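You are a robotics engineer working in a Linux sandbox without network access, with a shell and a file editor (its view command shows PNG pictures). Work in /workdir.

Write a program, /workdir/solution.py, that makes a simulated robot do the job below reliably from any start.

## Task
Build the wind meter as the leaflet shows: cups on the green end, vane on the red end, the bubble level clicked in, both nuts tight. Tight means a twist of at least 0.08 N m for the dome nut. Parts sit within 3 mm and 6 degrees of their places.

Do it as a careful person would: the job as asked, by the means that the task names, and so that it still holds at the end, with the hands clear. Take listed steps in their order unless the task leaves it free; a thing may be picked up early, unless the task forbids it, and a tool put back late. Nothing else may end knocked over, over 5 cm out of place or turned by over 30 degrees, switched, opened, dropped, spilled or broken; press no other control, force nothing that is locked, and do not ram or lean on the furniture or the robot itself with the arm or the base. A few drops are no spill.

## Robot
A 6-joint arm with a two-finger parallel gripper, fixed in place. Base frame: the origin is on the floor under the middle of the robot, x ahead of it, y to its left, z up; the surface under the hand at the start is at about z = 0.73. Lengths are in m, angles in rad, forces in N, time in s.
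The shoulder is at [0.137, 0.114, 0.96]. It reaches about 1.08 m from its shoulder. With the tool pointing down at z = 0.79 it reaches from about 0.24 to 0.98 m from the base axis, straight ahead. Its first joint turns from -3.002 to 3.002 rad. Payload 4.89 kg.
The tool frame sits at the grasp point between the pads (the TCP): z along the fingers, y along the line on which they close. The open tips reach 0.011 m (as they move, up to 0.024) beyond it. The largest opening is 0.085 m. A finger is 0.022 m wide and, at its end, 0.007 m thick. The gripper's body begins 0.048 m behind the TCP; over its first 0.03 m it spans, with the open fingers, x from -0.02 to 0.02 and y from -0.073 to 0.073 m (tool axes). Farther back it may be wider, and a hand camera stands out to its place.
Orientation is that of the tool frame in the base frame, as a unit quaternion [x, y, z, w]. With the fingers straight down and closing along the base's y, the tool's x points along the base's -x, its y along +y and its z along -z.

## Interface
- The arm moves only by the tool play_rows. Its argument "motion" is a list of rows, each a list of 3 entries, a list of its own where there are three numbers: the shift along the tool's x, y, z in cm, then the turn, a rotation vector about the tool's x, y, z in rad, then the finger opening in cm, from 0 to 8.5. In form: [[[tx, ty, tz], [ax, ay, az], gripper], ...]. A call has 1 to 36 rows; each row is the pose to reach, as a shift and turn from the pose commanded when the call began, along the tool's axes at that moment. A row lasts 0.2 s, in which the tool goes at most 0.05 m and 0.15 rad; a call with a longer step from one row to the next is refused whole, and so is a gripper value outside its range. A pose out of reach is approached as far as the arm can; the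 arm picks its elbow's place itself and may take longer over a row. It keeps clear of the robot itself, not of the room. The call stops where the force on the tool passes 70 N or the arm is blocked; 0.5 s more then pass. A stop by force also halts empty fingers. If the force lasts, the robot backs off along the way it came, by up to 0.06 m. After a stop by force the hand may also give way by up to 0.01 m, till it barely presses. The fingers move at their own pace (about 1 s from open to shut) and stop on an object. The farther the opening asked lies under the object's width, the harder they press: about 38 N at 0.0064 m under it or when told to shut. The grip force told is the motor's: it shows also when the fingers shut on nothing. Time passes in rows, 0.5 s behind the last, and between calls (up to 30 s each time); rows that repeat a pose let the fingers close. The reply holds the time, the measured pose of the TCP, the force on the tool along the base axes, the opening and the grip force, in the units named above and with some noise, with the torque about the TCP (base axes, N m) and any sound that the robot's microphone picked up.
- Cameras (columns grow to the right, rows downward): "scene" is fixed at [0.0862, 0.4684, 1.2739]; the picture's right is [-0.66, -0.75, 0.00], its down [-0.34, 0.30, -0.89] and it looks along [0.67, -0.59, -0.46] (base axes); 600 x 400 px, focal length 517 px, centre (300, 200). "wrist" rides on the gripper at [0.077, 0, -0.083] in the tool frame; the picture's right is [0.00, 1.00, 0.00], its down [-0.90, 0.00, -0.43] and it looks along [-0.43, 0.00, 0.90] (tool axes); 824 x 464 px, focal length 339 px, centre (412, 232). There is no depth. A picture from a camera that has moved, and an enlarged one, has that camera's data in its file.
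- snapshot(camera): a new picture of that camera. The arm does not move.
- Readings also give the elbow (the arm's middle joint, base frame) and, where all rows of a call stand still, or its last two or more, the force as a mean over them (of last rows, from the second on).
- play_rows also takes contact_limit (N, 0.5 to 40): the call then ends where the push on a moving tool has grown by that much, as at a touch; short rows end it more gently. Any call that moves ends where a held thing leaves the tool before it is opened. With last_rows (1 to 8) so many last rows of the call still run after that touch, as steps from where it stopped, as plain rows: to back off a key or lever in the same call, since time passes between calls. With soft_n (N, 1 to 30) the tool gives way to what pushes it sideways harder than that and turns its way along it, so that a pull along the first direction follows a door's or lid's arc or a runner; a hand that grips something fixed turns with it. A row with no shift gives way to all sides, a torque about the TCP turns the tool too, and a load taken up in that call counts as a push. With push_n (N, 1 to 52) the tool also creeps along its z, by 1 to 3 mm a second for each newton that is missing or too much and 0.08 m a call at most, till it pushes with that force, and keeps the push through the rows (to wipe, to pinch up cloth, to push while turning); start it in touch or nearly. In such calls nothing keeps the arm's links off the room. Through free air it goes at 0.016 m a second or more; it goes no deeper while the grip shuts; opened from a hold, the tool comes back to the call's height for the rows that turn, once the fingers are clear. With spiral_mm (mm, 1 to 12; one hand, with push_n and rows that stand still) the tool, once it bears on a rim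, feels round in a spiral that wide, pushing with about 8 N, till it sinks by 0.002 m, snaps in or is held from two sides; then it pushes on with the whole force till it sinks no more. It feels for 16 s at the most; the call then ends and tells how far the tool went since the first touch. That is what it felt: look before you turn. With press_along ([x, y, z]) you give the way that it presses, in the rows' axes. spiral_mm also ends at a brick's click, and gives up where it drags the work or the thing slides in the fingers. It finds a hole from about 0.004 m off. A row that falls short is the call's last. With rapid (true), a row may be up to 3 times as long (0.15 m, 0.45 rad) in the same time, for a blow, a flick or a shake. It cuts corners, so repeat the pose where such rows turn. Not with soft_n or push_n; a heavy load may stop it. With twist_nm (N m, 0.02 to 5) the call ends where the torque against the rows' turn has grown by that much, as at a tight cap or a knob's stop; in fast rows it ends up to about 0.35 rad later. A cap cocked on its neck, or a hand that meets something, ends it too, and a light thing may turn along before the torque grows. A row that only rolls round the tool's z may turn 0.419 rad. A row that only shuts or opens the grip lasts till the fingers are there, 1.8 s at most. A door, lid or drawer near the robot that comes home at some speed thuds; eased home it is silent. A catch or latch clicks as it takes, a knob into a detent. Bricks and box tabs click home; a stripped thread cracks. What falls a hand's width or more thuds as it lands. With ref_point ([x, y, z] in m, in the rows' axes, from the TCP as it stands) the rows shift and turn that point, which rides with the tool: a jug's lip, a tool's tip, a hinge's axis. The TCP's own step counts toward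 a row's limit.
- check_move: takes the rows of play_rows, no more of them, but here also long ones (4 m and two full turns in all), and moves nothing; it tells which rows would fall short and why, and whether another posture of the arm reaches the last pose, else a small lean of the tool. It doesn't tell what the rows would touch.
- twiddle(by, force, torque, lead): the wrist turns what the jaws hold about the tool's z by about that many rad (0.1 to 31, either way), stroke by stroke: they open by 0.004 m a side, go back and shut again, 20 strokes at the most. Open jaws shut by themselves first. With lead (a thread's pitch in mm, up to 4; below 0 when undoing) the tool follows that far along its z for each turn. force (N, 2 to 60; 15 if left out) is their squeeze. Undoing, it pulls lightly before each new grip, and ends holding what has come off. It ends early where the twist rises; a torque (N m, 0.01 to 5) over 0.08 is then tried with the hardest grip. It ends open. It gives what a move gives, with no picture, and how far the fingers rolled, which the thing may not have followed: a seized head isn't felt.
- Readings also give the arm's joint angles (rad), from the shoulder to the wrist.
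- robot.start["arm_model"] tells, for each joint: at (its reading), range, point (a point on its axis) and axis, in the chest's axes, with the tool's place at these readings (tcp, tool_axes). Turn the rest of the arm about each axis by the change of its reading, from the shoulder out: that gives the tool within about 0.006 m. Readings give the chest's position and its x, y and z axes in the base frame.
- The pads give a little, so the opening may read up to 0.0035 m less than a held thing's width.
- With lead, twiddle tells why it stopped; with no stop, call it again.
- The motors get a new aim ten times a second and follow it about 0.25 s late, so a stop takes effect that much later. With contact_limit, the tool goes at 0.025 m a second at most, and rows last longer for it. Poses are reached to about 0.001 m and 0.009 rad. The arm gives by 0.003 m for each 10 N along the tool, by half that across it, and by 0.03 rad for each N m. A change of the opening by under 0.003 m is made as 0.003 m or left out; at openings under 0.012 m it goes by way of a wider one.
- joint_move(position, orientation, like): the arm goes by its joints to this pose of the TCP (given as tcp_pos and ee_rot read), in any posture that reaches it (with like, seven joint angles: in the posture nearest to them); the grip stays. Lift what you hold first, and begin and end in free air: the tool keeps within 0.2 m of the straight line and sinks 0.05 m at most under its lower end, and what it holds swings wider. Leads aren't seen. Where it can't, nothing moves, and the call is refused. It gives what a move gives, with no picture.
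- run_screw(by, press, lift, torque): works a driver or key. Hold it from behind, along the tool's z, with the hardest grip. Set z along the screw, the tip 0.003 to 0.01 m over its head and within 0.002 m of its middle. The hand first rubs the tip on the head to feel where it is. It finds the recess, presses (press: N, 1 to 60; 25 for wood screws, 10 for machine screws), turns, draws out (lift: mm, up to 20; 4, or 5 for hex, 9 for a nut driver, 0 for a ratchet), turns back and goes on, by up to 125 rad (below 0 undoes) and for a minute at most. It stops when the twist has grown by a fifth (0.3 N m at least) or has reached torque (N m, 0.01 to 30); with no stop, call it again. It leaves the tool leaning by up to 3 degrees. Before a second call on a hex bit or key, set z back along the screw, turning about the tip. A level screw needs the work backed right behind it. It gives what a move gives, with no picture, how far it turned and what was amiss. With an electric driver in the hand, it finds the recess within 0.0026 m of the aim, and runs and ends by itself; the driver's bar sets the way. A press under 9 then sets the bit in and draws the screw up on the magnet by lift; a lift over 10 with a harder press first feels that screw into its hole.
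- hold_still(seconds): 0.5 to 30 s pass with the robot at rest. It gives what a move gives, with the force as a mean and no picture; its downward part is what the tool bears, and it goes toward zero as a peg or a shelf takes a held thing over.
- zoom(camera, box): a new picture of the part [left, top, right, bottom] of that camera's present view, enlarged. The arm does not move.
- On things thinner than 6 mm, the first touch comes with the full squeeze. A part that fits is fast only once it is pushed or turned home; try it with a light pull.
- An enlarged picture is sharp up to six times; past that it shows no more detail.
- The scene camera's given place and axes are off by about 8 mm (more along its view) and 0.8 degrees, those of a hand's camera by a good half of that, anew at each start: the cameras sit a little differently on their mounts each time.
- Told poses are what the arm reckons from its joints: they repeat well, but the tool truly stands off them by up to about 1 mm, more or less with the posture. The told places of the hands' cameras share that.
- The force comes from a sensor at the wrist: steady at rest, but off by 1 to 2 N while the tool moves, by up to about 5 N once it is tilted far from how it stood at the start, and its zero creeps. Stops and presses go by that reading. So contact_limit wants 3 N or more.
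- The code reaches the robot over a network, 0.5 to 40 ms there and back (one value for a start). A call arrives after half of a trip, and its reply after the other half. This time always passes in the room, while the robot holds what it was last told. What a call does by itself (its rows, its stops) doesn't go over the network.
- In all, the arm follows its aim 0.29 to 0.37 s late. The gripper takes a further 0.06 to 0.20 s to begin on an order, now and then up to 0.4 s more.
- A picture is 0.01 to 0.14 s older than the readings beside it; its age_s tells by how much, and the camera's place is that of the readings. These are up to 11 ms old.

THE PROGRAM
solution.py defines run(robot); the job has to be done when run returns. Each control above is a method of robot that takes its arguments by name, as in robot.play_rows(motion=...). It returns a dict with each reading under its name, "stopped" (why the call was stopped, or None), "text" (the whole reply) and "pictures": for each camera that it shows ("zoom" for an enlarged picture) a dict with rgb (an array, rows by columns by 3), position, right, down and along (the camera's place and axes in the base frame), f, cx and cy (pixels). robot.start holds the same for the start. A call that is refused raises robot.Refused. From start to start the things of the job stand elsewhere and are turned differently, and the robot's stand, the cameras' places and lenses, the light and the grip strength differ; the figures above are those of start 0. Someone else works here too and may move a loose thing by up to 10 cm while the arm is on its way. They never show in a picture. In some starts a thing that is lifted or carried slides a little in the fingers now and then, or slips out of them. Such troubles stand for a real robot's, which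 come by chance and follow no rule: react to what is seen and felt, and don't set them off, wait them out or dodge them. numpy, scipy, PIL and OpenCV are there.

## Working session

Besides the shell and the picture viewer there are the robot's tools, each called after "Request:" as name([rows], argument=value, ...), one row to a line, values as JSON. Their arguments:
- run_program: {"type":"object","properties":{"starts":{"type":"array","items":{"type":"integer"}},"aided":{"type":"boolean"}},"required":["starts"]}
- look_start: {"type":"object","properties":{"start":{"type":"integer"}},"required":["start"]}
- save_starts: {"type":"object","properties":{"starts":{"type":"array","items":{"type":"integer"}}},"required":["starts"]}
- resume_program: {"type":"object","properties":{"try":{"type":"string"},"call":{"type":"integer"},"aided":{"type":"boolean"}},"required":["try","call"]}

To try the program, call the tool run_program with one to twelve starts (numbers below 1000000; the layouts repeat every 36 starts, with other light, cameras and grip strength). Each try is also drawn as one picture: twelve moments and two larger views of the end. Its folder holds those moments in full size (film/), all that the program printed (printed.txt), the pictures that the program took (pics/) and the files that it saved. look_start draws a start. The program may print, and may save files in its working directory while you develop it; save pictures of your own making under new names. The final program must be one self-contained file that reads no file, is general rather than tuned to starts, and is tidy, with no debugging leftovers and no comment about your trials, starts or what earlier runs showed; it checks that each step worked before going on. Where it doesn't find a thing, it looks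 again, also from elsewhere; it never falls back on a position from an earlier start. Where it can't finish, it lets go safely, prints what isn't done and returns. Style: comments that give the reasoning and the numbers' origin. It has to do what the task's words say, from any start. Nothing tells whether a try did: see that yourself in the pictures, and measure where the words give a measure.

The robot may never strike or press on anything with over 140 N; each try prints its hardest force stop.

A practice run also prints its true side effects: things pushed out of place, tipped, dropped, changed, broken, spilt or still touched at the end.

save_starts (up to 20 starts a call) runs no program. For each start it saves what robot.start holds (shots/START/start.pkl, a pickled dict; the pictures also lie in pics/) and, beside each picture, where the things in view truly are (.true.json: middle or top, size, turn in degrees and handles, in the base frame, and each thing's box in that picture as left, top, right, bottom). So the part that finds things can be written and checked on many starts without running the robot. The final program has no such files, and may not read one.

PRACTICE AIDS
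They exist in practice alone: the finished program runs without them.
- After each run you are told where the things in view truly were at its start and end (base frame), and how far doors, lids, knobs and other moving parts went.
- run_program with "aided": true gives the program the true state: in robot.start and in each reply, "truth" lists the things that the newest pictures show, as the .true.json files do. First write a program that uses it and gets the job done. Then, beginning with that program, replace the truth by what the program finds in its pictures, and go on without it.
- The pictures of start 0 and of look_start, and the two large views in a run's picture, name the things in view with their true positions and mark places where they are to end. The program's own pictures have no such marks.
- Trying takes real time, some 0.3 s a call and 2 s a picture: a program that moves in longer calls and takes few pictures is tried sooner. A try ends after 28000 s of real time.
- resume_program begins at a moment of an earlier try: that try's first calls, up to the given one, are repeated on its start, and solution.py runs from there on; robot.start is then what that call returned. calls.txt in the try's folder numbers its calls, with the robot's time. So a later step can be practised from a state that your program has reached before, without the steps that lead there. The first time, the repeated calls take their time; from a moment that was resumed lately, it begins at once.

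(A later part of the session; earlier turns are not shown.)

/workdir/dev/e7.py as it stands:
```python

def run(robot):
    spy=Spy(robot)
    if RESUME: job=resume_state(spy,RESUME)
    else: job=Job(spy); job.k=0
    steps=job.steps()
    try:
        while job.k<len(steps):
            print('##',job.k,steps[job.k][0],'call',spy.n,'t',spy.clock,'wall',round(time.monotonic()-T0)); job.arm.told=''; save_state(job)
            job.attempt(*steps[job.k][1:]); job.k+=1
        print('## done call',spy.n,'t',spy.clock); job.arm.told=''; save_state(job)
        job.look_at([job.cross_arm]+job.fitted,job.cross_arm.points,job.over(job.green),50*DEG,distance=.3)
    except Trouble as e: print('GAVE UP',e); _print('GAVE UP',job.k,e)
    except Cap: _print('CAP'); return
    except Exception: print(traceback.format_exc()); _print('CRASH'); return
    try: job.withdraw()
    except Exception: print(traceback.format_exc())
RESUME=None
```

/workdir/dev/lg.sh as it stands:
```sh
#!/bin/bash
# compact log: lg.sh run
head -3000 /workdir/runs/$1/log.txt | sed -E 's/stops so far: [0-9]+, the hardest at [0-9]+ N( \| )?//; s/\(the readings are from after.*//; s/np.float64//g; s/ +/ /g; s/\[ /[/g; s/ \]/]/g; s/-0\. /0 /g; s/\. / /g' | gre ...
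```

```bash
cd /workdir/dev; ./lg.sh 022_start8 200 | grep -vE "^ push|CONTACT$" | sed -n '/^## 7/,$p' | grep -vE "gripped|^ took.*0\]$" | cut -c1-190 | head -150
```

```text
## 7 press the green end's bearing on call 150 t 307.8 wall 389
 seen ball bearing 0.91 [703.9 106.7 748.2 0.1 0 -0.] moved [-0.5 0.9 -0.7 0 0 0.]
 grip 5.8 [0 0 24.2 180 0 180.] 12
 took 18.8 [0.93 0.28 -0.09] [-0.5 0.1 -0.5 0.1 -0.3 -0.2]
 tip 0.95 [854 59 873.5] moved [-0.13 -0.28 0.03]
 in hand 0.95 [0 0 -0.1 0 -0.2 -0.] 0.95 [0 0 -0.1 0 -1 -0.] 18.8
 bearing 0.88 [0.6 -0.2 36.6 0 0 0.]
 tips touch 36.7 0.0099
 [196 play_rows] stopped in row 3: the held thing left the tool; the commanded pose is now the measured one
 tip 0.99 [856.4 56.9 873.5] moved [2.42 -2.16 0.03]
Trouble: the ball bearing is not home
 again 10 of 10 []
 bearing 0.9 [-0.2 1.4 29.4 0 0 0.]
 tips touch 29.8 0.0106
 [244 play_rows] stopped in row 3: the force on the tool passed its limit at 74 N 
 tip 0.98 [858.7 54.2 873.5] moved [2.29 -1.25 0.02]
Trouble: the ball bearing is not home
 again 10 of 10 []
 bearing 0.8 [0.1 1.8 2.7 0 0 0.]
 tips touch 4.5 0.0099
 tip 0.99 [859.7 52.1 873.5] moved [0.67 -0.54 0.02]
## 8 press the red end's bearing on call 283 t 560.4 wall 801
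 seen ball bearing 0.92 [704.3 -254.2 748.7 0.1 0 0.] moved [0 0.4 -0.3 0 0 0.]
 grip 5.8 [0 0 24.2 150 0 -180.] 12
 took 18.8 [-0.63 0.13 0.04] [-0.9 -0.1 -0.5 -0.3 -0.2 -0.1]
 tip 0.97 [802.2 -170.9 851.5] moved [-4.36 -2.48 0.02]
 in hand 0.95 [0 0 0 0 0 0.] 0.95 [0 0 0 0 -0.2 0.] 18.8
 bearing 0.92 [0.7 -0.1 36.5 0 0 0.]
 tips touch 36.9 0.0096
 [336 play_rows] stopped in row 5: the held thing left the tool; the commanded pose is now the measured one
 tip 0.96 [805 -170.4 851.5] moved [2.77 0.55 0.02]
## 9 put the cup hub on call 339 t 636.0 wall 912
 seen cup hub 0.78 [646.4 219.7 737.9 -26.3 0 -0.] moved [-0.1 -0.5 -0.1 0 0 -0.]
 grip 10.0 [0 0 25.2 -150 0 180.] 2
 took 41.9 [0.4 0.31 0.95] [-0.4 -0.5 0.7 0 0.1 0.1]
 tip 0.89 [854.3 54.3 873.5] moved [-5.32 2.26 0.02]
 in hand 0.66 [0 0 0 0 0.1 0.] 0.66 [0 0 0 0 0.1 0.] 41.9
 lowered [0.2 0.3 21.4 -0.1 0 0.] [0.2 0.6 0.7]
 lowered [0.9 0.2 21.2 -0.1 0 0.] [0.2 0.9 0.6]
 lowered [-0.2 0.2 16.7 -0.1 0 0.] [0.9 0.9 -0.5]
 lowered [0 1 3 -0.1 0 0.] [0.3 0.7 1.3]
## 10 put the vane hub on call 366 t 677.5 wall 960
 seen vane hub 0.68 [641.2 -173.6 737.2 -132.5 0 0.] moved [-0.1 0.2 -0.7 0 0 0.]
 grip 9.7 [0 0 25.2 -105 0 180.] 0
 took 41.9 [-0.05 0.8 0.7] [-0.2 -0.6 -1.1 0.1 -0.1 0.1]
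 tip 0.98 [804.6 -170.2 851.5] moved [-0.4 0.17 0.02]
 in hand 0.73 [0 0 0 0 0 -0.] 0.73 [0 0 0 0 0 -0.] 41.9
 lowered [0.2 0.8 17.1 -0.1 -0.1 0.2] [-0.1 0.4 0.4]
 lowered [0.2 0.8 -0.1 -0.1 -0.1 0.2] [0.4 1.1 1.6]
## 11 plug the first cup in call 389 t 712.1 wall 992
 seen wind cup 0.63 [844.3 141.1 765.2 89.8 1 2.6] moved [0.2 1.2 1.2 0.3 -1.3 -1.]
 grip 3.8 [27 0 23.2 180 -12 180.] 12
 took 5.9 [0.11 0.75 1.38] [0.3 -0.4 0.3 0.1 0.2 0.2]
 rotor 0.67 [855.4 54.1 845.4 -36.4 0 0.] moved [1 0.5 3 -0.5 0 0.]
 in hand 0.54 [0 0.2 0.1 0 0 -0.] 0.6 [0 0.2 -3.9 0 -11.8 -0.] 5.9
 lowered [0.1 0 2.3 -0.3 -0.3 -0.1] [-0.5 1.6 0.5]
 seen wind cup 0.75 [866.6 46.1 863.4 -35.5 5.2 2.2] moved [0.4 0.1 2.1 0.9 5.2 2.2]
 sits [0.4 -0.1 2.1 0 5.2 2.2]
## 12 plug the second cup in call 413 t 757.5 wall 1040
 seen wind cup 0.81 [762.6 114.5 750.2 101.5 -5.1 42.7] moved [2.2 4.7 0.4 4.1 -1.5 4.6]
 seen wind cup 0.74 [846.2 303.6 742.5 -40.2 -12.8 89.6] moved [-0.5 1 0.1 1.8 -1.8 1.1]
 grip 3.8 [22 19.2 0 -180 0 -90.] 12
 took 5.9 [1.36 0.31 1.41] [-0.4 0.3 0.4 0 -0.2 -0.2]
 rotor 0.51 [855.1 53.7 845.2 -35.7 0 0.1] moved [0 -0.6 2.8 -0.2 0 0.1]
 in hand 0.78 [0 0.2 0.1 0 0.1 -0.] 0.78 [0 0.2 0.3 0 0.8 -0.] 5.9
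 lowered [0.4 0.2 2.9 -0.4 0 0.1] [1.9 4.6 4.4]
 seen wind cup 0.72 [856.7 67.6 865.7 84.1 1.7 3.2] moved [0.7 -0.1 4.4 -0.2 1.7 3.2]
 sits [0.7 -0.1 4.4 0 1.7 3.2]
 tips touch 3.5 0.0
 seen wind cup 0.74 [857.3 68.2 864.9 84 4 1.4] moved [1.3 -0.7 3.5 -0.1 4 1.4]
 sits [1.3 -0.6 3.5 0 4 1.4]
 tips touch 2.8 0.0
Trouble: the wind cup does not sit in its socket
 again 5 of 6 []
 seen wind cup 0.71 [762.7 114.4 750.1 101.6 -5.3 42.8] moved [1.3 4.2 2.1 2.5 -1.9 0.3]
 drag [749.3 168.4 796 30 0 180.] [714.7 188.4 796 30 0 180.]
 drag touch [0.7 -0.1 12.5 0.1 -0.2 -0.2] [-0.2 1.2 0.9]
 again 5 of 6 []
 seen wind cup 0.84 [762.5 114.9 749.2 102.4 -6.1 51.7] moved [2.2 7.5 2.1 4.1 -1.2 -3.9]
 drag [748.8 168.6 794 30 0 180.] [714.2 188.6 794 30 0 180.]
 drag touch [0.6 0.5 11.9 0 -0.4 -0.] [1.3 1.1 1.3]
 again 6 of 6 [('wind cup', (0.29))]
 seen wind cup 0.23 [762.2 108.5 759.4 101.5 -15 -37.9] moved [11.9 2.1 -0.9 10.2 -6.4 -12.9]
Trouble: the wind cup is not where it was
 again 6 of 6 [('wind cup', (0.37))]
 seen wind cup 0.81 [762 114.9 749.3 101.9 -6 51.8] moved [2.2 5.5 -0.8 1.5 0.6 -7.3]
 seen wind cup 0.09 [567.7 362.2 743.3 67 -13.9 142.4] moved [3.8 6.5 0.2 4.3 -3.3 -38.]
Trouble: the wind cup is not where it was
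 again 6 of 6 [('wind cup', (0.39))]
 seen wind cup 0.79 [762.1 115 749.2 101.9 -6.2 51.7] moved [2 5.1 2.9 1.4 -1.6 0.4]
 seen wind cup 0.24 [608.6 360.7 742.5 88.6 -22 -175.5] moved [1.7 -2.1 2.6 -4.4 4.1 -9.1]
Trouble: the wind cup is not where it was
 again 6 of 6 [('wind cup', (0.31))]
 seen wind cup 0.84 [762.3 114.8 749.4 101.9 -5.8 51.8] moved [2.3 6.5 0.9 1.7 0 -3.6]
 seen wind cup 0.15 [768.7 182.4 738.9 -101.3 -26.4 14.2] moved [-10.7 -6.3 -6.6 7.6 -3.4 -26.3]
Trouble: the wind cup is not where it was
 again 5 of 6 []
 seen wind cup 0.82 [762.2 114.8 749.1 101.9 -6.1 52.2] moved [2.5 7.8 1.5 3 -0.9 -5.1]
 drag [748.9 168.7 793.7 30 0 180.] [714.3 188.7 793.7 30 0 180.]
 drag touch [1.2 -0.1 11.8 -0.1 0.3 0.1] [1 1.2 0.8]
 again 5 of 6 []
 seen wind cup 0.77 [761.6 115.9 749.3 101.6 -6.4 52.7] moved [2.8 10 1.6 4 -0.7 -8.5]
 drag [748.7 169.7 794.1 30 0 180.] [714 189.7 794.1 30 0 180.]
 drag touch [1.1 -0.1 11.9 -0.1 0.1 -0.1] [0.4 1.1 0.7]
 again 5 of 6 []
 seen wind cup 0.79 [762 116 748.8 101.8 -6.2 53.5] moved [2.3 7.3 1.6 2.6 -0.7 -4.3]
 drag [748.9 169.8 793.3 30 0 180.] [714.3 189.8 793.3 30 0 180.]
 drag touch [0.9 -0.5 12.2 0.1 0 0.] [0.8 1.1 0.9]
 again 5 of 6 []
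 seen wind cup 0.79 [760.8 116.8 748.6 100.6 -6.4 55.] moved [2.5 7.7 1.6 3.2 -0.8 -4.6]
 grip -2.9 [31.8 23.6 0 156 0 -90.] 12
Trouble: the fingers met something at the wind cup
GAVE UP the fingers met something at the wind cup
```

```bash
cd /workdir/dev; ./lg.sh 022_start6 200 | sed -n '/^## 7/,$p' | cut -c1-160 | head -150
```

```text
## 7 press the green end's bearing on call 178 t 376.9 wall 452
 seen ball bearing 0.91 [281.1 572 748.8 44.7 0 -0.] moved [-0.6 0.5 -0.2 0 0 -0.]
 grip 5.8 [0 0 24.2 -165 0 -180.] 14
 took 18.5 [0.1 -0.12 0.16] [0.2 0.3 -0.2 0.1 0.1 0.1]
 gripped 0.91 [0 0.1 0 0 0 0.]
 tip 0.98 [408.3 607.3 874.2] moved [-0.01 0.04 0.01]
 in hand 0.96 [0 0 0 0 -0.1 -0.] 0.96 [0 0 0 0 -0.3 -0.] 18.5
 [194 play_rows] stopped in row 7: CONTACT
 push 0.5 [-0.46 -0.83 4.28] [0.04 -0.35] 0.0185
 push -0.0 [-0.98 -0.85 8.83] [0.04 -0.15] 0.0185
 bearing 0.9 [0 0 35.7 0 0 0.]
 [206 play_rows] stopped in row 7: CONTACT
 tips touch 36.1 0.0092
 push 36.0 [-0.9 -1.09 5.51] [-0.09 -0.01] 0.0092
 push 35.7 [-1.52 -1.01 9.41] [-0.09 0.39] 0.0092
 push 35.1 [-2.8 0.46 12.88] [0.21 0.39] 0.0092
 push 33.4 [-3.35 1.13 14.7] [0.61 0.49] 0.0092
 push 30.5 [-2.84 2.54 14.4] [0.61 0.09] 0.0092
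 push 27.7 [-3.73 1.64 14.14] [0.71 0.29] 0.0092
 push 25.9 [-3.84 1.35 14.81] [0.81 0.69] 0.0092
 push 23.2 [-3.28 2.27 15.29] [0.81 0.29] 0.0095
 push 20.7 [-3.05 2.91 14.97] [0.91 0.29] 0.0095
 push 17.8 [-3.05 2.72 14.42] [0.81 0.19] 0.0095
 push 15.2 [-3.04 2.59 14.29] [0.81 0.09] 0.0095
 push 13.5 [-3.46 1.82 14.47] [1.01 0.39] 0.0092
 push 10.5 [-3.05 2.86 14.53] [1.01 0.19] 0.0095
 push 7.9 [-2.65 2.61 13.83] [1.11 0.09] 0.0095
 push 5.4 [-2.85 3.02 14.57] [1.21 0.19] 0.0095
 push 3.3 [-2.82 3.06 14.86] [1.11 0.19] 0.0095
 push 2.8 [-4.02 3.45 18.72] [0.91 0.49] 0.01
 push 2.3 [-6.66 3.86 22.99] [0.71 1.09] 0.0107
 push -0.6 [-7.61 5.43 23.63] [1.71 0.59] 0.012
 push -0.7 [-8.13 6.58 26.85] [1.91 0.59] 0.012
 push -0.9 [-9.63 7.17 30.7] [2.01 0.89] 0.012
 [229 play_rows] stopped in row 5: the held thing left the tool; the commanded pose is now the measured one
 tip 0.91 [409.8 607.9 874.2] moved [1.54 0.66 0.01]
## 8 press the red end's bearing on call 232 t 453.2 wall 566
 seen ball bearing 0.92 [535.7 317.4 748.4 44.7 0 0.] moved [-0.2 -0.5 -0.6 0 0 0.]
 grip 5.9 [0 0 24.2 150 0 -180.] 16
 took 18.7 [0.04 0.02 0.] [-0.2 -0.7 0.5 0.1 0 -0.1]
 gripped 0.91 [-0.2 -0.8 0 0 0 -0.]
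 tip 0.98 [569.5 442.4 851.6] moved [-1.44 -2.47 0.04]
 in hand 0.96 [0 0 0 0 -0.1 -0.] 0.96 [0 0 -0.1 0 -0.4 -0.] 18.7
 [249 play_rows] stopped in row 7: CONTACT
 push 0.8 [-1.29 -0.63 5.39] [0.1 -0.03] 0.0187
 push 0.4 [-1.2 -1.08 9.2] [0.5 -0.03] 0.0187
 push -0.4 [0.48 -1.88 12.3] [0.8 0.17] 0.0187
 bearing 0.91 [0.1 0.1 36.7 0 0 0.]
 [262 play_rows] stopped in row 6: CONTACT
 tips touch 36.9 0.01
 push 36.8 [-0.27 -0.74 4.4] [-0.21 0.34] 0.01
 push 36.5 [-0.65 -1.6 9.88] [0.29 0.34] 0.01
 push 35.8 [0.94 -2.53 13.38] [0.79 0.34] 0.01
 push 35.2 [2.22 -4.39 16.68] [1.29 0.64] 0.0107
 push 31.7 [3.32 -3.4 16.83] [0.69 1.04] 0.0107
 push 31.1 [3.92 -4.62 18.21] [1.69 0.54] 0.0112
 push 30.1 [5.96 -6.22 21.85] [2.49 0.54] 0.0115
 push 29.6 [7.71 -7.84 25.18] [2.49 0.54] 0.012
 push 28.3 [8.32 -9.61 27.42] [2.09 1.04] 0.012
 push 26.3 [9.28 -11.22 29.37] [2.39 0.74] 0.0125
 push 26.0 [10.78 -13.09 32.35] [2.59 0.84] 0.0127
 push 25.0 [12.83 -15.29 35.64] [3.09 0.64] 0.0132
 push 23.8 [14.41 -17.44 38.23] [3.89 0.34] 0.014
 push 23.2 [16.56 -18.47 40.77] [3.89 0.24] 0.0145
 push 22.1 [17.64 -21.59 43.25] [5.19 0.24] 0.0147
 push 21.2 [19.46 -23.16 46.03] [5.29 0.54] 0.0152
 push 20.4 [21.81 -24.34 48.72] [5.49 0.54] 0.0155
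 push 19.3 [24.1 -25.12 50.35] [6.09 0.14] 0.016
 [282 play_rows] stopped in row 3: the force on the tool passed its limit at 74 N 
 push 20.8 [26.6 -28.77 53.39] [6.89 1.44] 0.004
 tip 0.99 [568.7 446.9 851.6] moved [-0.8 4.59 0.03]
Trouble: the ball bearing is not home
 again 9 of 9 []
 bearing 0.88 [1.6 -1.6 31.3 0 0 -0.]
 [306 play_rows] stopped in row 9: CONTACT
 tips touch 32.0 0.0105
 push 31.9 [-1.07 -0.27 4.44] [-0.7 -0.27] 0.0105
 push 31.2 [-0.95 -1.02 9.29] [-0.1 -0.07] 0.0105
 push 30.9 [0.13 -3.81 13.52] [0.7 0.23] 0.0105
 push 29.4 [2.44 -3.86 16.95] [0.4 0.73] 0.0132
 push 29.5 [3.44 -5.14 18.84] [0.9 1.03] 0.0115
 push 28.9 [5.4 -6.77 22.57] [1.6 0.93] 0.012
 push 28.2 [7.41 -8.79 25.72] [2 0.53] 0.0125
 push 28.0 [9.27 -11.8 30.39] [2 1.03] 0.0127
 push 27.6 [11.01 -13.16 34.07] [2.3 1.13] 0.0132
 push 26.6 [13.33 -14.98 37.96] [3.3 0.53] 0.0127
 push 26.4 [14.97 -17.57 41.65] [3.1 1.03] 0.0135
 push 25.7 [17.05 -19.39 44.57] [3.4 1.23] 0.014
 push 24.7 [19.02 -21.81 47.56] [4.2 1.53] 0.0145
 push 23.9 [21.41 -22.71 49.96] [4.7 0.83] 0.0147
 push 23.0 [23.01 -24.97 52.33] [5.3 1.13] 0.0152
 push 21.6 [25.83 -26.63 54.83] [5.8 0.83] 0.016
 [324 play_rows] stopped in row 3: the force on the tool passed its limit at 70 N 
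 push 24.1 [27.32 -28.85 57.53] [6.8 1.73] 0.01
 tip 0.99 [567.7 448.9 851.6] moved [0.79 0.42 0.02]
Trouble: the ball bearing is not home
 again 9 of 9 [('wind cup', (0.35))]
 bearing 0.88 [0.1 -0.1 31.5 0 0 0.]
 [348 play_rows] stopped in row 9: CONTACT
 tips touch 31.5 0.0105
 push 31.4 [-0.93 -0.84 4.07] [-0.09 0.12] 0.0105
 push 31.1 [-1.39 -1.78 9.62] [0.31 0.12] 0.0105
 push 30.8 [0.88 -2.78 13.82] [0.61 0.22] 0.0107
 push 28.6 [2.43 -3.06 15.25] [-0.19 0.42] 0.0107
 push 27.8 [3.43 -3.96 16.61] [0.71 0.22] 0.0112
 push 27.1 [4.89 -6.14 19.54] [1.71 0.32] 0.0115
 push 26.6 [6.87 -8.4 23.71] [1.91 0.22] 0.012
 push 26.1 [9.05 -9.86 27.3] [2.21 -0.38] 0.0125
 push 25.9 [11 -12.83 31.91] [2.01 0.02] 0.0132
 push 24.8 [12.94 -14.75 35.01] [2.81 0.02] 0.0135
 push 24.6 [14.02 -16.64 37.51] [2.81 0.42] 0.014
 push 23.7 [16.92 -19.22 41.76] [3.31 0.42] 0.0147
 push 22.6 [18.47 -20 43.87] [3.61 0.02] 0.0152
 push 21.6 [20.65 -23.22 46.9] [4.41 0.02] 0.0155
 push 20.7 [22.75 -24.82 49.59] [4.51 0.02] 0.0165
 [365 play_rows] stopped in row 3: the force on the tool passed its limit at 72 N 
 push 23.4 [25.35 -27.16 52.75] [5.41 1.02] 0.0035
 tip 0.99 [567.1 451.7 851.7] moved [-0.63 2.85 0.04]
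Trouble: the ball bearing is not home
 again 9 of 9 [('dome nut', (0.44))]
 bearing 0.91 [2.5 -2.1 30.8 0 0 0.]
 [387 play_rows] stopped in row 9: CONTACT
 tips touch 31.0 0.0095
 push 31.0 [1.62 -0.59 3.59] [-0.03 -0.11] 0.0095
 push 30.7 [-0.6 -1.43 9.4] [0.47 -0.21] 0.0095
 push 30.5 [1.49 -2.36 13.41] [0.47 -0.01] 0.01
 push 30.3 [2.68 -4.77 17.73] [0.77 0.49] 0.0105
 push 29.8 [4.94 -6.64 22.42] [1.07 0.69] 0.0107
 push 29.3 [6.96 -8.1 26.03] [1.47 0.79] 0.0112
 push 28.5 [8.99 -9.56 29.33] [1.97 0.59] 0.0115
 push 28.2 [10.51 -11.56 32.69] [1.97 0.89] 0.012
 push 27.5 [12.38 -13.67 36.44] [2.57 0.89] 0.0125
 push 27.0 [14.15 -14.8 39.64] [2.57 1.29] 0.0132
 push 26.5 [16.47 -16.93 43.21] [3.27 1.09] 0.0135
 push 25.6 [18.74 -18.31 46.18] [3.67 1.19] 0.014
 push 24.8 [20.62 -20.52 49.22] [4.17 1.09] 0.0147
 push 23.9 [22.97 -21.18 52.11] [4.57 0.99] 0.0152
 push 23.2 [24.5 -23.43 54.29] [5.17 1.39] 0.0155
 push 21.8 [27.79 -23.41 55.87] [5.87 1.19] 0.016
 [405 play_rows] stopped in row 3: the force on the tool passed its limit at 72 N 
 push 21.2 [30.28 -24.74 58.11] [5.77 2.89] 0.0267
 tip 0.97 [564.3 451.7 851.7] moved [-0.42 -1.86 0.04]
Trouble: the ball bearing is not home
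 [410 play_rows] heard: thud
 again 9 of 9 []
 bearing 0.3 [0.2 0.7 -0.8 0 0 0.]
Trouble: the ball bearing did not stay on its shaft
 again 10 of 10 [('dome nut', (0.42)), ('ball bear', (0.34))]
 seen ball bearing 0.17 [278.7 573.6 748.5 44.7 0 0.] moved [4.6 -4.6 -0.5 0 0 0.]
Trouble: the ball bearing is not where it was
```

```bash
cd /workdir/dev; grep -n "tile" /workdir/runs/022_start6/log.txt | sed -n '28,60p' | tr '\n' ';' | sed 's/  */ /g'; cat mont.py; ls /workdir/runs/022_start6/film /workdir/runs/022_start6 | head -30
```

```text
128: tile 28 tip;131: tile 29 seen;135: tile 30 gripped;137: tile 31 tip;139: tile 32 held 0.96;145: tile 33 bearing;169: tile 34 tip;173: tile 35 bearing;195: tile 36 tip;199: tile 37 bearing;220: tile 38 tip;224: tile 39 bearing;246: tile 40 tip;251: tile 41 bearing;255: tile 42 seen;import sys,glob
from PIL import Image
# usage: mont.py out cols scale crop files...
out,cols,sc,crop=sys.argv[1],int(sys.argv[2]),float(sys.argv[3]),int(sys.argv[4]); fs=sys.argv[5:]
ims=[]
from PIL import ImageDraw
for f in fs:
    im=Image.open(f).convert('RGB')
    if 'film' not in f and 'scene' not in f and im.size==(824,464): im=im.rotate(180)
    if crop: w,h=im.size; im=im.crop(((w-crop)//2,0,(w+crop)//2,h))
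    im=im.resize((int(im.size[0]*sc),int(im.size[1]*sc)),Image.LANCZOS)
    ImageDraw.Draw(im).text((2,2),f.split('/')[-1][:-4],fill=(255,0,255))
    ims.append(im)
w=max(i.size[0] for i in ims);h=max(i.size[1] for i in ims)
W=Image.new('RGB',(w*cols,h*((len(ims)+cols-1)//cols)))
for i,im in enumerate(ims): W.paste(im,((i%cols)*w,(i//cols)*h))
W.save(out)
/workdir/runs/022_start6:
calls.txt
film
film.png
held_0072.pkl
held_0083.pkl
held_0103.pkl
held_0108.pkl
held_0125.pkl
held_0130.pkl
held_0145.pkl
held_0150.pkl
held_0166.pkl
held_0171.pkl
held_0187.pkl
held_0192.pkl
held_0241.pkl
held_0246.pkl
log.txt
pics
printed.txt
solution.py
state_0.pkl
state_116.pkl
state_136.pkl
state_157.pkl
state_178.pkl
state_232.pkl
state_41.pkl
state_94.pkl
```

```bash
cd /workdir/runs/022_start6; python ../../dev/mont.py /tmp/m.png 5 1 0 t03[1-9]_0.jpg t040_0.jpg; ls film; ls pics | wc -l
```

```text
00_0s.png
01_22s.png
02_70s.png
03_136s.png
04_202s.png
05_256s.png
06_303s.png
07_374s.png
08_463s.png
09_581s.png
10_759s.png
11_899s.png
220
```

View /tmp/m.png

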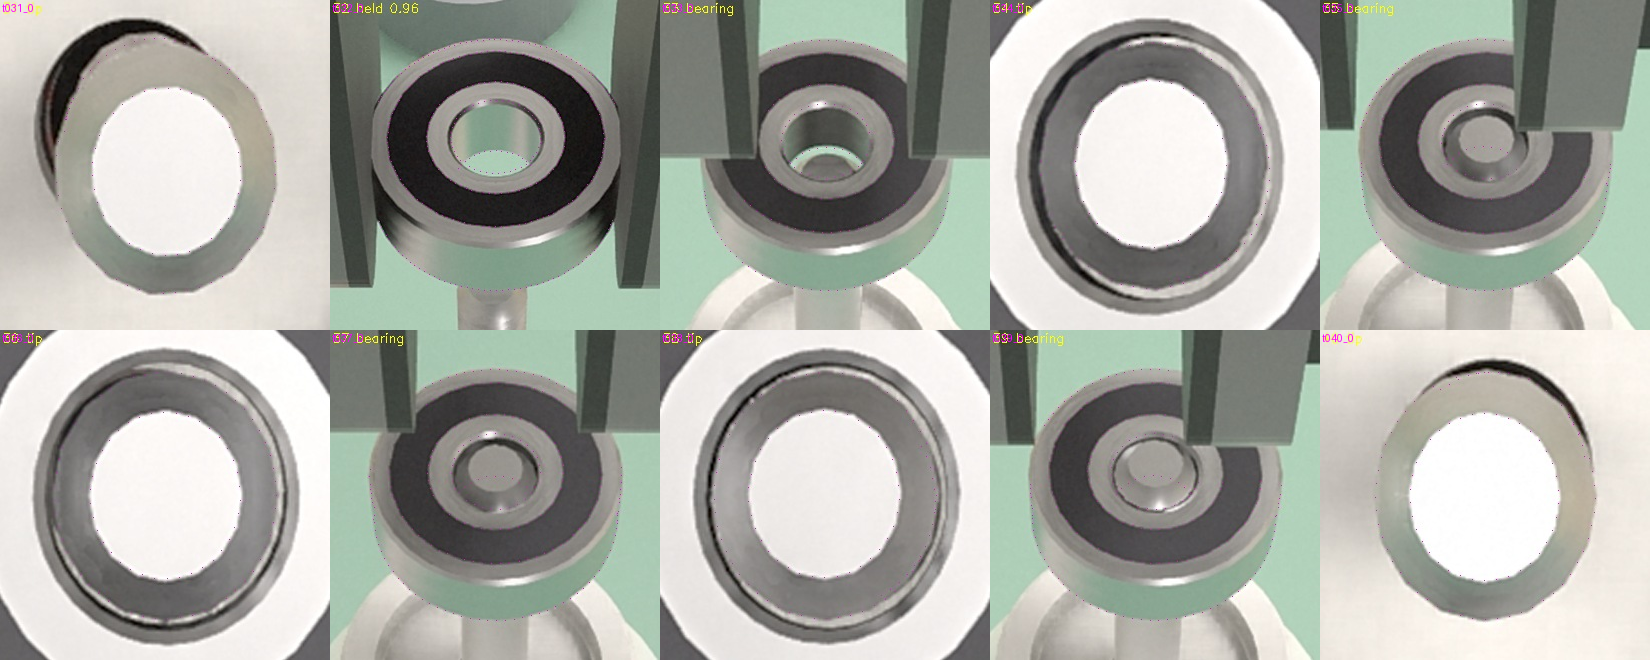

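```bash
cd /workdir/dev; for r in 022_start8 022_start0 022_start3; do echo == $r; ./lg.sh $r 200 | sed -n '/^## 7/,/^## 9/p' | grep -E "^ push|tips touch|^ bearing|Trouble" | sed -E 's/ push //; s/ 0\.0([0-9]+)$/ w\1/' | awk '/tips|bearing|Trouble/{printf "\n%s\n",$0;next}{printf "%s; ",$0}' | cut -c1-1500; done
```

```text
== 022_start8
0.7 [-1 1.58 3.62] [-0.07 -0.1] w188; 0.5 [-1.77 1.99 8.9] [0.03 -0.] w188; 0.1 [-1.17 3.02 12.] [0.33 -0.2] w188; 
 bearing 0.88 [0.6 -0.2 36.6 0 0 0.]

 tips touch 36.7 w099
36.6 [-0.78 0.19 5.82] [0.19 0.44] w099; 36.4 [-1.19 0.51 9.59] [0.29 0.74] w099; 36.3 [-0.57 2.03 13.1] [0.29 0.64] w099; 36.2 [0.06 3.99 17.49] [0.29 0.54] w106; 35.4 [0.21 5.33 20.39] [0.69 0.94] w106; 34.9 [0.35 7.65 24.2] [1.09 0.84] w109; 33.0 [0.09 8 24.9] [0.89 -0.36] w069; 31.0 [1.13 9.27 26.49] [0.89 -0.46] w069; 29.5 [0.54 9.9 26.93] [1.09 -0.56] w073; 28.8 [0.65 11.99 30.75] [1.19 0.34] w073; 28.7 [1.29 13.69 33.85] [1.19 0.34] w076; 27.5 [1.05 16.16 37.69] [1.89 1.14] w079; 27.4 [0.26 18.44 41.05] [2.29 0.74] w079; 27.1 [1.88 20.44 45.62] [1.99 0.74] w083; 27.0 [1.94 23.05 49.46] [2.39 0.84] w089; 26.3 [2.43 25.28 52.52] [2.89 1.24] w092; 25.8 [3.13 27.5 55.72] [3.09 1.64] w096; 26.5 [4.31 29.74 57.75] [3.39 -0.36] w099; 
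Trouble: the ball bearing is not home

 bearing 0.9 [-0.2 1.4 29.4 0 0 0.]

 tips touch 29.8 w106
29.7 [-0.34 0.28 4.62] [-0.09 0.15] w106; 29.3 [-1.03 0.73 9.42] [0.21 0.35] w106; 29.4 [-0.63 2.48 13.38] [0.21 0.35] w106; 29.2 [-0.46 4.34 16.92] [0.31 0.25] w109; 29.0 [-0.2 6.07 20.09] [0.61 0.25] w079; 28.3 [-0.02 8.02 24.25] [1.01 0.75] w079; 28.3 [1.12 10.3 28.87] [0.91 0.35] w079; 28.7 [1.65 12.18 32.34] [0.91 0.25] w079; 27.8 [1.7 14.51 36.82] [1.31 0.75] w079; 21.4 [1.87 13.97 33.32] [0.81 -1.15] w079; 19.6 [0.29 12.96 31.02] [1.11 -0.85] w079; 19.0 [1.75 13.4 33.75] [1.01 0.25] w079; 18.8 [1.53 15.84 38.2] [1.21 0.25] w079; 18.7 [2.14 17.8 42.] [1.31 -0.05] w083; 18.5 [2.39 19.75 45.61] [1.51 -0.15] w083; 18.0 [2.91 22.03 50.04] [2.21 -0.45] w089; 17.9 [3.35 24.17 53.98] [2.31 -0.65] w092; 17.5 [3.01 25.77 56.86] [2.21 -0.35] w096; 3.6 [5 19.87 36.8] [1.21 -3.05] w089; 2.7 [2.8 16.16 40.35] [1.41 -1.15] w083; 2.5 [1.48 18.36 43.93] [1.71 -1.15] w083; 2.4 [4.26 19.7 47.35] [1.61 -1.25] w089; 1.6 [2.65 23 52.56] [1.91 -1.35] w092; 1.9 [4.09 25.55 57.06] [2.31 -2.05] w096; 1.7 [4.37 27.13 60.06] [2.41 -2.15] w099; 2.3 [4.66 29.14 64.12] [3.01 -3.75] w129; 
Trouble: the ball bearing is not home

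 bearing 0.8 [0.1 1.8 2.7 0 0 0.]

 tips touch 4.5 w099
4.4 [-0.67 0.95 3.59] [-0.3 0.36] w099; 4.0 [-1.24 1.55 8.38] [-0.1 0.66] w099; 3.3 [-0.14 3.53 11.54] [0.1 0.86] w106; 2.4 [0.56 5.66 14.48] [0.3 1.26] w109; 1.9 [0.54 7.96 18.48] [1 1.86] w109; 1.9 [1.33 9.54 21.29] [0.8 1.46] w109; 1.5 [1.58 11.18 25.69] [1 1.66] w112; 1.5 [2.19 13.15 29.86] [1.3 1.36] w112; 1.3 [2.03 14.76 33.34] [1.3 1.16] w116; 1.0 [3.43 17.26 37.95] [1.6 1.06] w119; 1.1 [4.55 19.43 41.72] [2.1 -0.14] w125; 0.5 [5.69 21.79 46.24] [2.8 -0.24] w129; -0.0 [7.55 23.97 49.94] [2.9 -0.24] w132; 1.4 [-0.43 1.13 3.65] [0.14 -0.02] w188; 1.0 [-1.04 1.37 8.5] [0.34 -0.12] w188; 0.3 [-2.73 -0.29 11.9] [0.74 -0.22] w188; 
 bearing 0.92 [0.7 -0.1 36.5 0 0 0.]

 tips touch 36.9 w096
36.8 [-1.53 0.83 4.12] [0.55 -0.38] w096; 36.6 [-2.61 0.99 9.39] [0.65 -0.58] w096; 36.4 [-1.84 -0.86 12.87] [0.55 -0.78] w096; 35.3 [-2.74 -2.44 16.64] [0.65 -0.68] w099; 34.1 [-1.54 -4.18 18.45] [0.55 -0.98] w099; 31.9 [-1.73 -4.64 18.91] [0.75 -0.08] w099; 29.8 [-1.82 -4.05 18.16] [0.75 -0.08] w099; 26.7 [-2.27 -4.2 18.14] [1.15 -0.08] w099; 25.0 [-1.57 -5.31 19.24] [1.25 -0.38] w099; 22.6 [-2.76 -5.51 19.66] [1.55 -0.38] w099; 19.8 [-2.21 -4.65 19.07] [1.65 -0.18] w099; 17.2 [-1.67 -5.03 19.25] [1.65 -0.78] w099; 14.7 [-0.53 -5.55 19.02] [1.35 -0.18] w106; 11.9 [-1.66 -5.59 19.17] [1.65 -0.18] w106; 9.6 [-0.62 -6.15 19.11] [1.25 0.12] w106; 7.0 [-1.96 -6.27 19.03] [1.85 -0.18] w106; 4.7 [-0.75 -6.5 19.25] [1.75 -0.18] w106; 2.0 [-0.36 -6.45 18.51] [1.45 -0.18] w106; -0.1 [-0.88 -5.58 19.86] [1.55 0.02] w106; -0.9 [-1.86 -6.28 23.03] [2.05 0.02] w109; -0.2 [-3.01 -8.81 28.85] [2.25 -0.08] w079; 0.2 [-4.1 -12.41 33.7] [2.45 0.52] w079; 
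== 022_start0

Trouble: there is no room to put the ball bearing in its place

Trouble: there is no room to put the ball bearing in its place
0.9 [-0.77 0.05 3.24] [0.67 0.09] w179; 0.7 [-1.81 0.67 8.72] [0.77 0.19] w179; -0.2 [-0.57 1.39 10.74] [0.77 -0.11] w179; 
 bearing 0.87 [0.5 -0.1 36.4 0 0 -0.]

 tips touch 36.2 w103
36.1 [-0.68 -0.06 4.94] [0.24 0.34] w103; 35.9 [-1.31 0.62 8.92] [0.34 0.54] w103; 35.7 [-2.3 2.9 12.89] [0.64 0.34] w103; 34.2 [-2.39 4.51 15.91] [0.84 0.04] w106; 31.6 [-2.33 4.51 15.39] [0.74 -0.16] w106; 29.6 [-1.92 4.78 15.61] [0.74 -0.26] w106; 27.4 [-1.79 4.67 15.68] [0.64 -0.16] w106; 24.9 [-1.79 4.81 16.1] [0.74 -0.56] w106; 22.5 [-2.17 4.56 16.43] [0.94 -0.36] w106; 19.6 [-1.96 4.43 15.82] [0.94 -0.56] w106; 16.7 [-1.84 4.6 15.48] [1.04 -0.56] w106; 14.4 [-1.37 4.68 15.49] [1.04 -0.46] w106; 11.1 [-0.98 4.92 15.93] [1.24 -0.26] w106; 9.1 [-1.14 4.97 15.42] [1.24 -0.66] w106; 6.7 [-1.37 4.85 15.55] [1.44 -0.56] w106; 4.1 [-0.5 4.17 15.02] [1.44 -0.46] w106; 2.0 [-0.64 4.43 15.58] [1.74 -0.06] w106; 0.5 [-0.57 5.41 17.18] [1.74 -0.76] w106; -1.6 [-0.52 6.34 20.09] [1.64 -1.06] w137; -0.6 [-0.42 8.62 23.89] [2.54 -1.16] w091; -0.7 [-1.12 10.56 29.5] [2.74 -0.76] w087; 1.2 [-0.34 0.2 4.81] [-0.01 -0.23] w186; 0.6 [-0.88 -0.01 8.2] [0.19 -0.53] w186; 0.0 [0.09 -1.53 11.3] [0.29 -0.83] w186; 
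 bearing 0.85 [0.4 -0.1 36.6 0 0 0.]

 tips touch 36.7 w091
36.6 [-0.15 -0.39 3.71] [0.08 0.02] w091; 36.4 [-0.75 -0.47 8.86] [0.18 -0.28] w091; 35.5 [-0.87 -2.65 12.02] [0.48 -1.18] w091; 34.9 [-0.05 -4.43 15.12] [0.28 -1.08] w091; 33.6 [-1.41 -5.56 17.03] [0.78 -0.98] w095; 31.9 [-0.8 -6.45 18.87] [0.38 -0.98] w095; 28.7 [-1.2 -5.85 17.97] [0.98 0.12] w095; 26.4 [-0.5 -5.9 17.92] [0.78 0.02] w095; 25.0 [0.02 -6.48 19.5] [0.88 -0.08] w099; 22.5 [0.1 -7.11 19.37] [0.88 -0.68] w099; 19.0 [-0.45 -7.2 18.89] [1.18 -0.28] w099; 16.8 [-0.73 -7.35 18.8] [1.18 -0.38] w099; 14.3 [-0.77 -7.85 19.43] [1.28 -0.38] w099; 11.8 [0.41 -7.37 19.26] [1.08 0.12] w099; 10.5 [-0.35 -7.87 19.82] [1.38 -0.08] w099; 6.9 [-0.28 -7.11 18.84] [1.28 0.72] w099; 5.1 [0 -7.42 19.82] [1.68 0.42] w099; 2.5 [0.79 -7.5 19.04] [1.18 1.22] w099; 0.4 [0.16 -7.25 20.21] [1.58 0.62] w099; -0.8 [0.89 -8.29 21.87] [1.38 0.72] w103; -1.2 [-0.16 -10.25 26.38] [1.88 0.62] w106; -0.7 [-0.39 -11.8 32.18] [1.98 1.02] w084; 
== 022_start3
1.4 [-1.03 0.1 4.69] [0.09 -0.27] w188; 1.3 [-1.91 0.33 8.55] [0.09 -0.17] w188; 1.1 [-2.76 1.42 11.91] [0.29 0.03] w188; 
 bearing 0.91 [0.9 -0.3 36.2 0 0 0.]

 tips touch 37.1 w097
37.0 [-1.18 0.32 4.67] [0.52 -0.38] w101; 36.9 [-1.94 0.35 8.36] [0.42 -0.28] w101; 36.3 [-2.21 1.18 11.45] [0.72 0.42] w101; 35.9 [-1.5 2.98 14.74] [0.62 0.42] w101; 35.5 [-3.4 4.52 18.62] [0.82 0.12] w104; 34.8 [-4.06 6.1 22.16] [1.12 -0.08] w108; 32.4 [-4.8 6.48 22.9] [1.22 -0.28] w108; 29.9 [-5.04 6.52 22.29] [1.72 -0.08] w108; 27.0 [-4.67 6.85 22.36] [1.62 -0.38] w108; 25.3 [-4.3 7.32 23.23] [1.92 -0.18] w108; 22.7 [-3.96 7.21 23.2] [1.82 -0.08] w108; 19.9 [-2.66 7.55 22.4] [1.72 -0.28] w108; 17.5 [-3.08 7.52 22.49] [1.82 -0.38] w108; 15.1 [-2.93 7.79 22.68] [1.92 -0.38] w108; 12.8 [-2.75 8.19 22.65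] [1.82 -0.08] w108; 10.2 [-2.78 8.25 22.71] [1.72 0.02] w108; 6.8 [-2.24 7.49 21.38] [1.82 -0.88] w068; 5.1 [-3.76 8.03 23.05] [1.72 -0.18] w065; 2.7 [-3.62 8.82 23.97] [1.92 -0.78] w065; 0.8 [-3.29 9.23 24.44] [1.82 -0.38] w065; -0.3 [-4.03 10.29 26.81] [1.72 -0.08] w068; -0.5 [-5.67 12.02 31.31] [1.82 -0.08] w072; -0.6 [-7.12 13.7 35.18] [2.12 -0.28] w076; 1.4 [-0.71 0.46 4.61] [0.32 0.17] w188; 1.0 [-1.26 0.55 7.32] [0.32 0.07] w188; 0.6 [-0.66 -0.22 9.96] [0.62 -0.43] w188; -0.1 [0.2 -1.66 12.38] [0.32 -0.33] w188; 
 bearing 0.95 [0 0.3 36.7 0 0 0.]

 tips touch 36.8 w097
36.9 [-1.37 0.16 3.8] [-0.29 -0.16] w101; 36.8 [-1.32 0.44 7.45] [-0.19 -0.16] w101; 36.6 [-0.91 -1.07 10.66] [-0.09 -0.16] w101; 36.2 [-0.33 -2.57 13.44] [0.41 -0.46] w101; 34.5 [0.17 -3.94 15.85] [0.71 -0.16] w101; 32.3 [1.59 -3.74 16.34] [0.21 -0.36] w104; 30.0 [0.62 -4.42 16.54] [0.31 -0.06] w104; 27.6 [2.12 -3.82 16.35] [0.11 0.04] w104; 26.2 [1.05 -5.16 17.28] [0.91 -0.26] w104; 23.9 [2.33 -4.93 17.72] [0.21 -0.26] w104; 20.7 [1.07 -5.14 17.26] [0.41 0.34] w104; 18.1 [2.27 -4.79 17.19] [0.21 0.54] w104; 15.6 [2.46 -5.01 17.25] [0.31 0.24] w104; 12.8 [1.93 -5.52 17.19] [0.41 0.24] w104; 11.2 [2.79 -5.56 17.34] [0.11 0.54] w104; 8.1 [2.32 -5.68 17.27] [0.01 0.34] w108; 5.6 [1.9 -5.48 17.17] [0.21 0.74] w108; 3.4 [2.06 -5.17 17.96] [0.31 0.14] w108; 0.1 [1.81 -5.11 17.24] [0.51 0.94] w104; -0.3 [2.03 -5.8 18.92] [0.41 1.04] w108; -2.2 [2.94 -6.86 22.99] [0.61 1.04] w156; 1.4 [-2.5 -1.1 4.9] [0.61 1.64] w055; 
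Trouble: the ball bearing is not home

 bearing 0.78 [0 -1.1 1.3 0 0 0.]

 tips touch 1.6 w101
1.5 [-1.5 0.75 4.3] [0.01 -0.74] w097; 1.3 [-2.05 0.72 7.56] [0.11 -0.84] w097; 0.7 [-1.42 -0.78 10.16] [0.41 -1.04] w097; 0.3 [-0.86 -2.74 13.1] [0.81 -1.04] w104; -0.8 [0.41 -4.21 16.27] [0.71 -0.84] w108; -0.1 [1.77 -5.65 19.49] [0.51 0.06] w101; -0.3 [3.88 -7.59 24.59] [0.51 -0.14] w101; 
```

```bash
cd /workdir/runs/022_start8; grep -nE "tile.*(bearing|tip)|^## [789]" log.txt | sed -n '/## 7/,$p' | head -20 | tr '\n' ';' | sed 's/  */ /g'; echo; grep -E "zoom" calls.txt | sed -n '1,3p'; awk '$1>=268 && $1<=284' calls.txt | cut -c1-100; ls pics | sed -n '100,104p'; ../../dev/lg.sh 022_start8 | sed -n '/^## 5/,/^## 7/p' | grep lowered;  for r in 017_start0 017_start17 017_start8 020_start8; do echo $r; grep -iE -A14 "^## .*hub" ../$r/log.txt | grep -E "lowered|##" | cut -c1-120; done
```

```text
86:## 7 press the green end's bearing on call 150 t 307.8 wall 389;94: tile 24 tip;102: tile 26 bearing;125: tile 27 tip;129: tile 28 bearing;160: tile 29 tip;164: tile 30 bearing;181: tile 31 tip;182:## 8 press the red end's bearing on call 283 t 560.4 wall 801;190: tile 34 tip;198: tile 36 bearing;225: tile 37 tip;226:## 9 put the cup hub on call 339 t 636.0 wall 912;234: tile 40 tip;253: tile 44 tip;
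2 3.0 s zoom
4 5.9 s zoom
6 8.6 s zoom
268 539.4 s play_rows
269 540.7 s play_rows
270 542.0 s play_rows
271 544.0 s play_rows
272 545.3 s play_rows
273 546.6 s play_rows
274 547.9 s play_rows
275 549.2 s play_rows
276 550.5 s play_rows
277 551.8 s play_rows
278 553.0 s play_rows
279 555.0 s play_rows
280 557.3 s play_rows
281 558.6 s play_rows
282 560.4 s play_rows
283 560.4 s zoom
284 564.1 s play_rows
201_zoom.png
229_zoom.json
229_zoom.png
231_zoom.json
231_zoom.png
 lowered [0.6 0.5 1.3 -0.1 -0.2 0.4] [0.8 0.9 1.3]
 lowered [0.3 -0.3 32.8 0.1 0 -0.1] [0.4 0.1 1.8]
 lowered [0.9 -0.4 32.8 0.1 0 -0.1] [0.7 0.5 0.6]
 lowered [-0.4 -0.3 0.8 0.1 -0.1 -0.1] [0.9 1.4 3.1]
017_start0
017_start17
017_start8
020_start8
```

```bash
cd /workdir; ls; ls dev; wc -l dev/p*.py dev/d_dev.py dev/e7.py; cat dev/mk.sh dev/lg.sh dev/ed.py
```

```text
__pycache__
dev
pics
runs
shots
solution.py
start0
base.py
d_dev.py
e1.py
e2.py
e3.py
e4.py
e5.py
e6.py
e7.py
ed.py
lg.sh
mk.sh
mont.py
old_p7.txt
old_p8.txt
p1_geo.py
p2_kit.py
p3_see.py
p4_arm.py
p5_find.py
p6_bench.py
p7_hand.py
p8_job.py
t1.py
t10.py
t11.py
t12.py
t13.py
t14.py
t15.py
t16.py
t17.py
t2.py
t3.py
t4.py
t5.py
t6.py
t7.py
t8.py
t9.py
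tl.py
vis0.py
   234 dev/p1_geo.py
   111 dev/p2_kit.py
   199 dev/p3_see.py
   219 dev/p4_arm.py
   278 dev/p5_find.py
   274 dev/p6_bench.py
   326 dev/p7_hand.py
   554 dev/p8_job.py
    75 dev/d_dev.py
    18 dev/e7.py
  2288 total
#!/bin/bash
cd /workdir/dev; cat p[0-9]*.py d_dev.py "$@" > ../solution.py; python -m pyflakes ../solution.py 2>/dev/null | head; python -m py_compile ../solution.py
#!/bin/bash
# compact log: lg.sh run
head -3000 /workdir/runs/$1/log.txt | sed -E 's/stops so far: [0-9]+, the hardest at [0-9]+ N( \| )?//; s/\(the readings are from after.*//; s/np.float64//g; s/ +/ /g; s/\[ /[/g; s/ \]/]/g; s/-0\. /0 /g; s/\. / /g' | grep -vE '^ \[[0-9]+ [a-z_]+\] $' | grep -v '^ tile' | cut -c1-${2:-220}
def edit(f,*pairs):
    f='/workdir/dev/'+f; s=open(f).read()
    for a,b in zip(pairs[::2],pairs[1::2]):
        if isinstance(a,tuple):
            i=s.index(a[0]); j=len(s) if a[1] is None else s.index(a[1],i+1); s=s[:i]+b+s[j:]
        else:
            assert s.count(a)>=1,(f,a); s=s.replace(a,b)
    open(f,'w').write(s)
```

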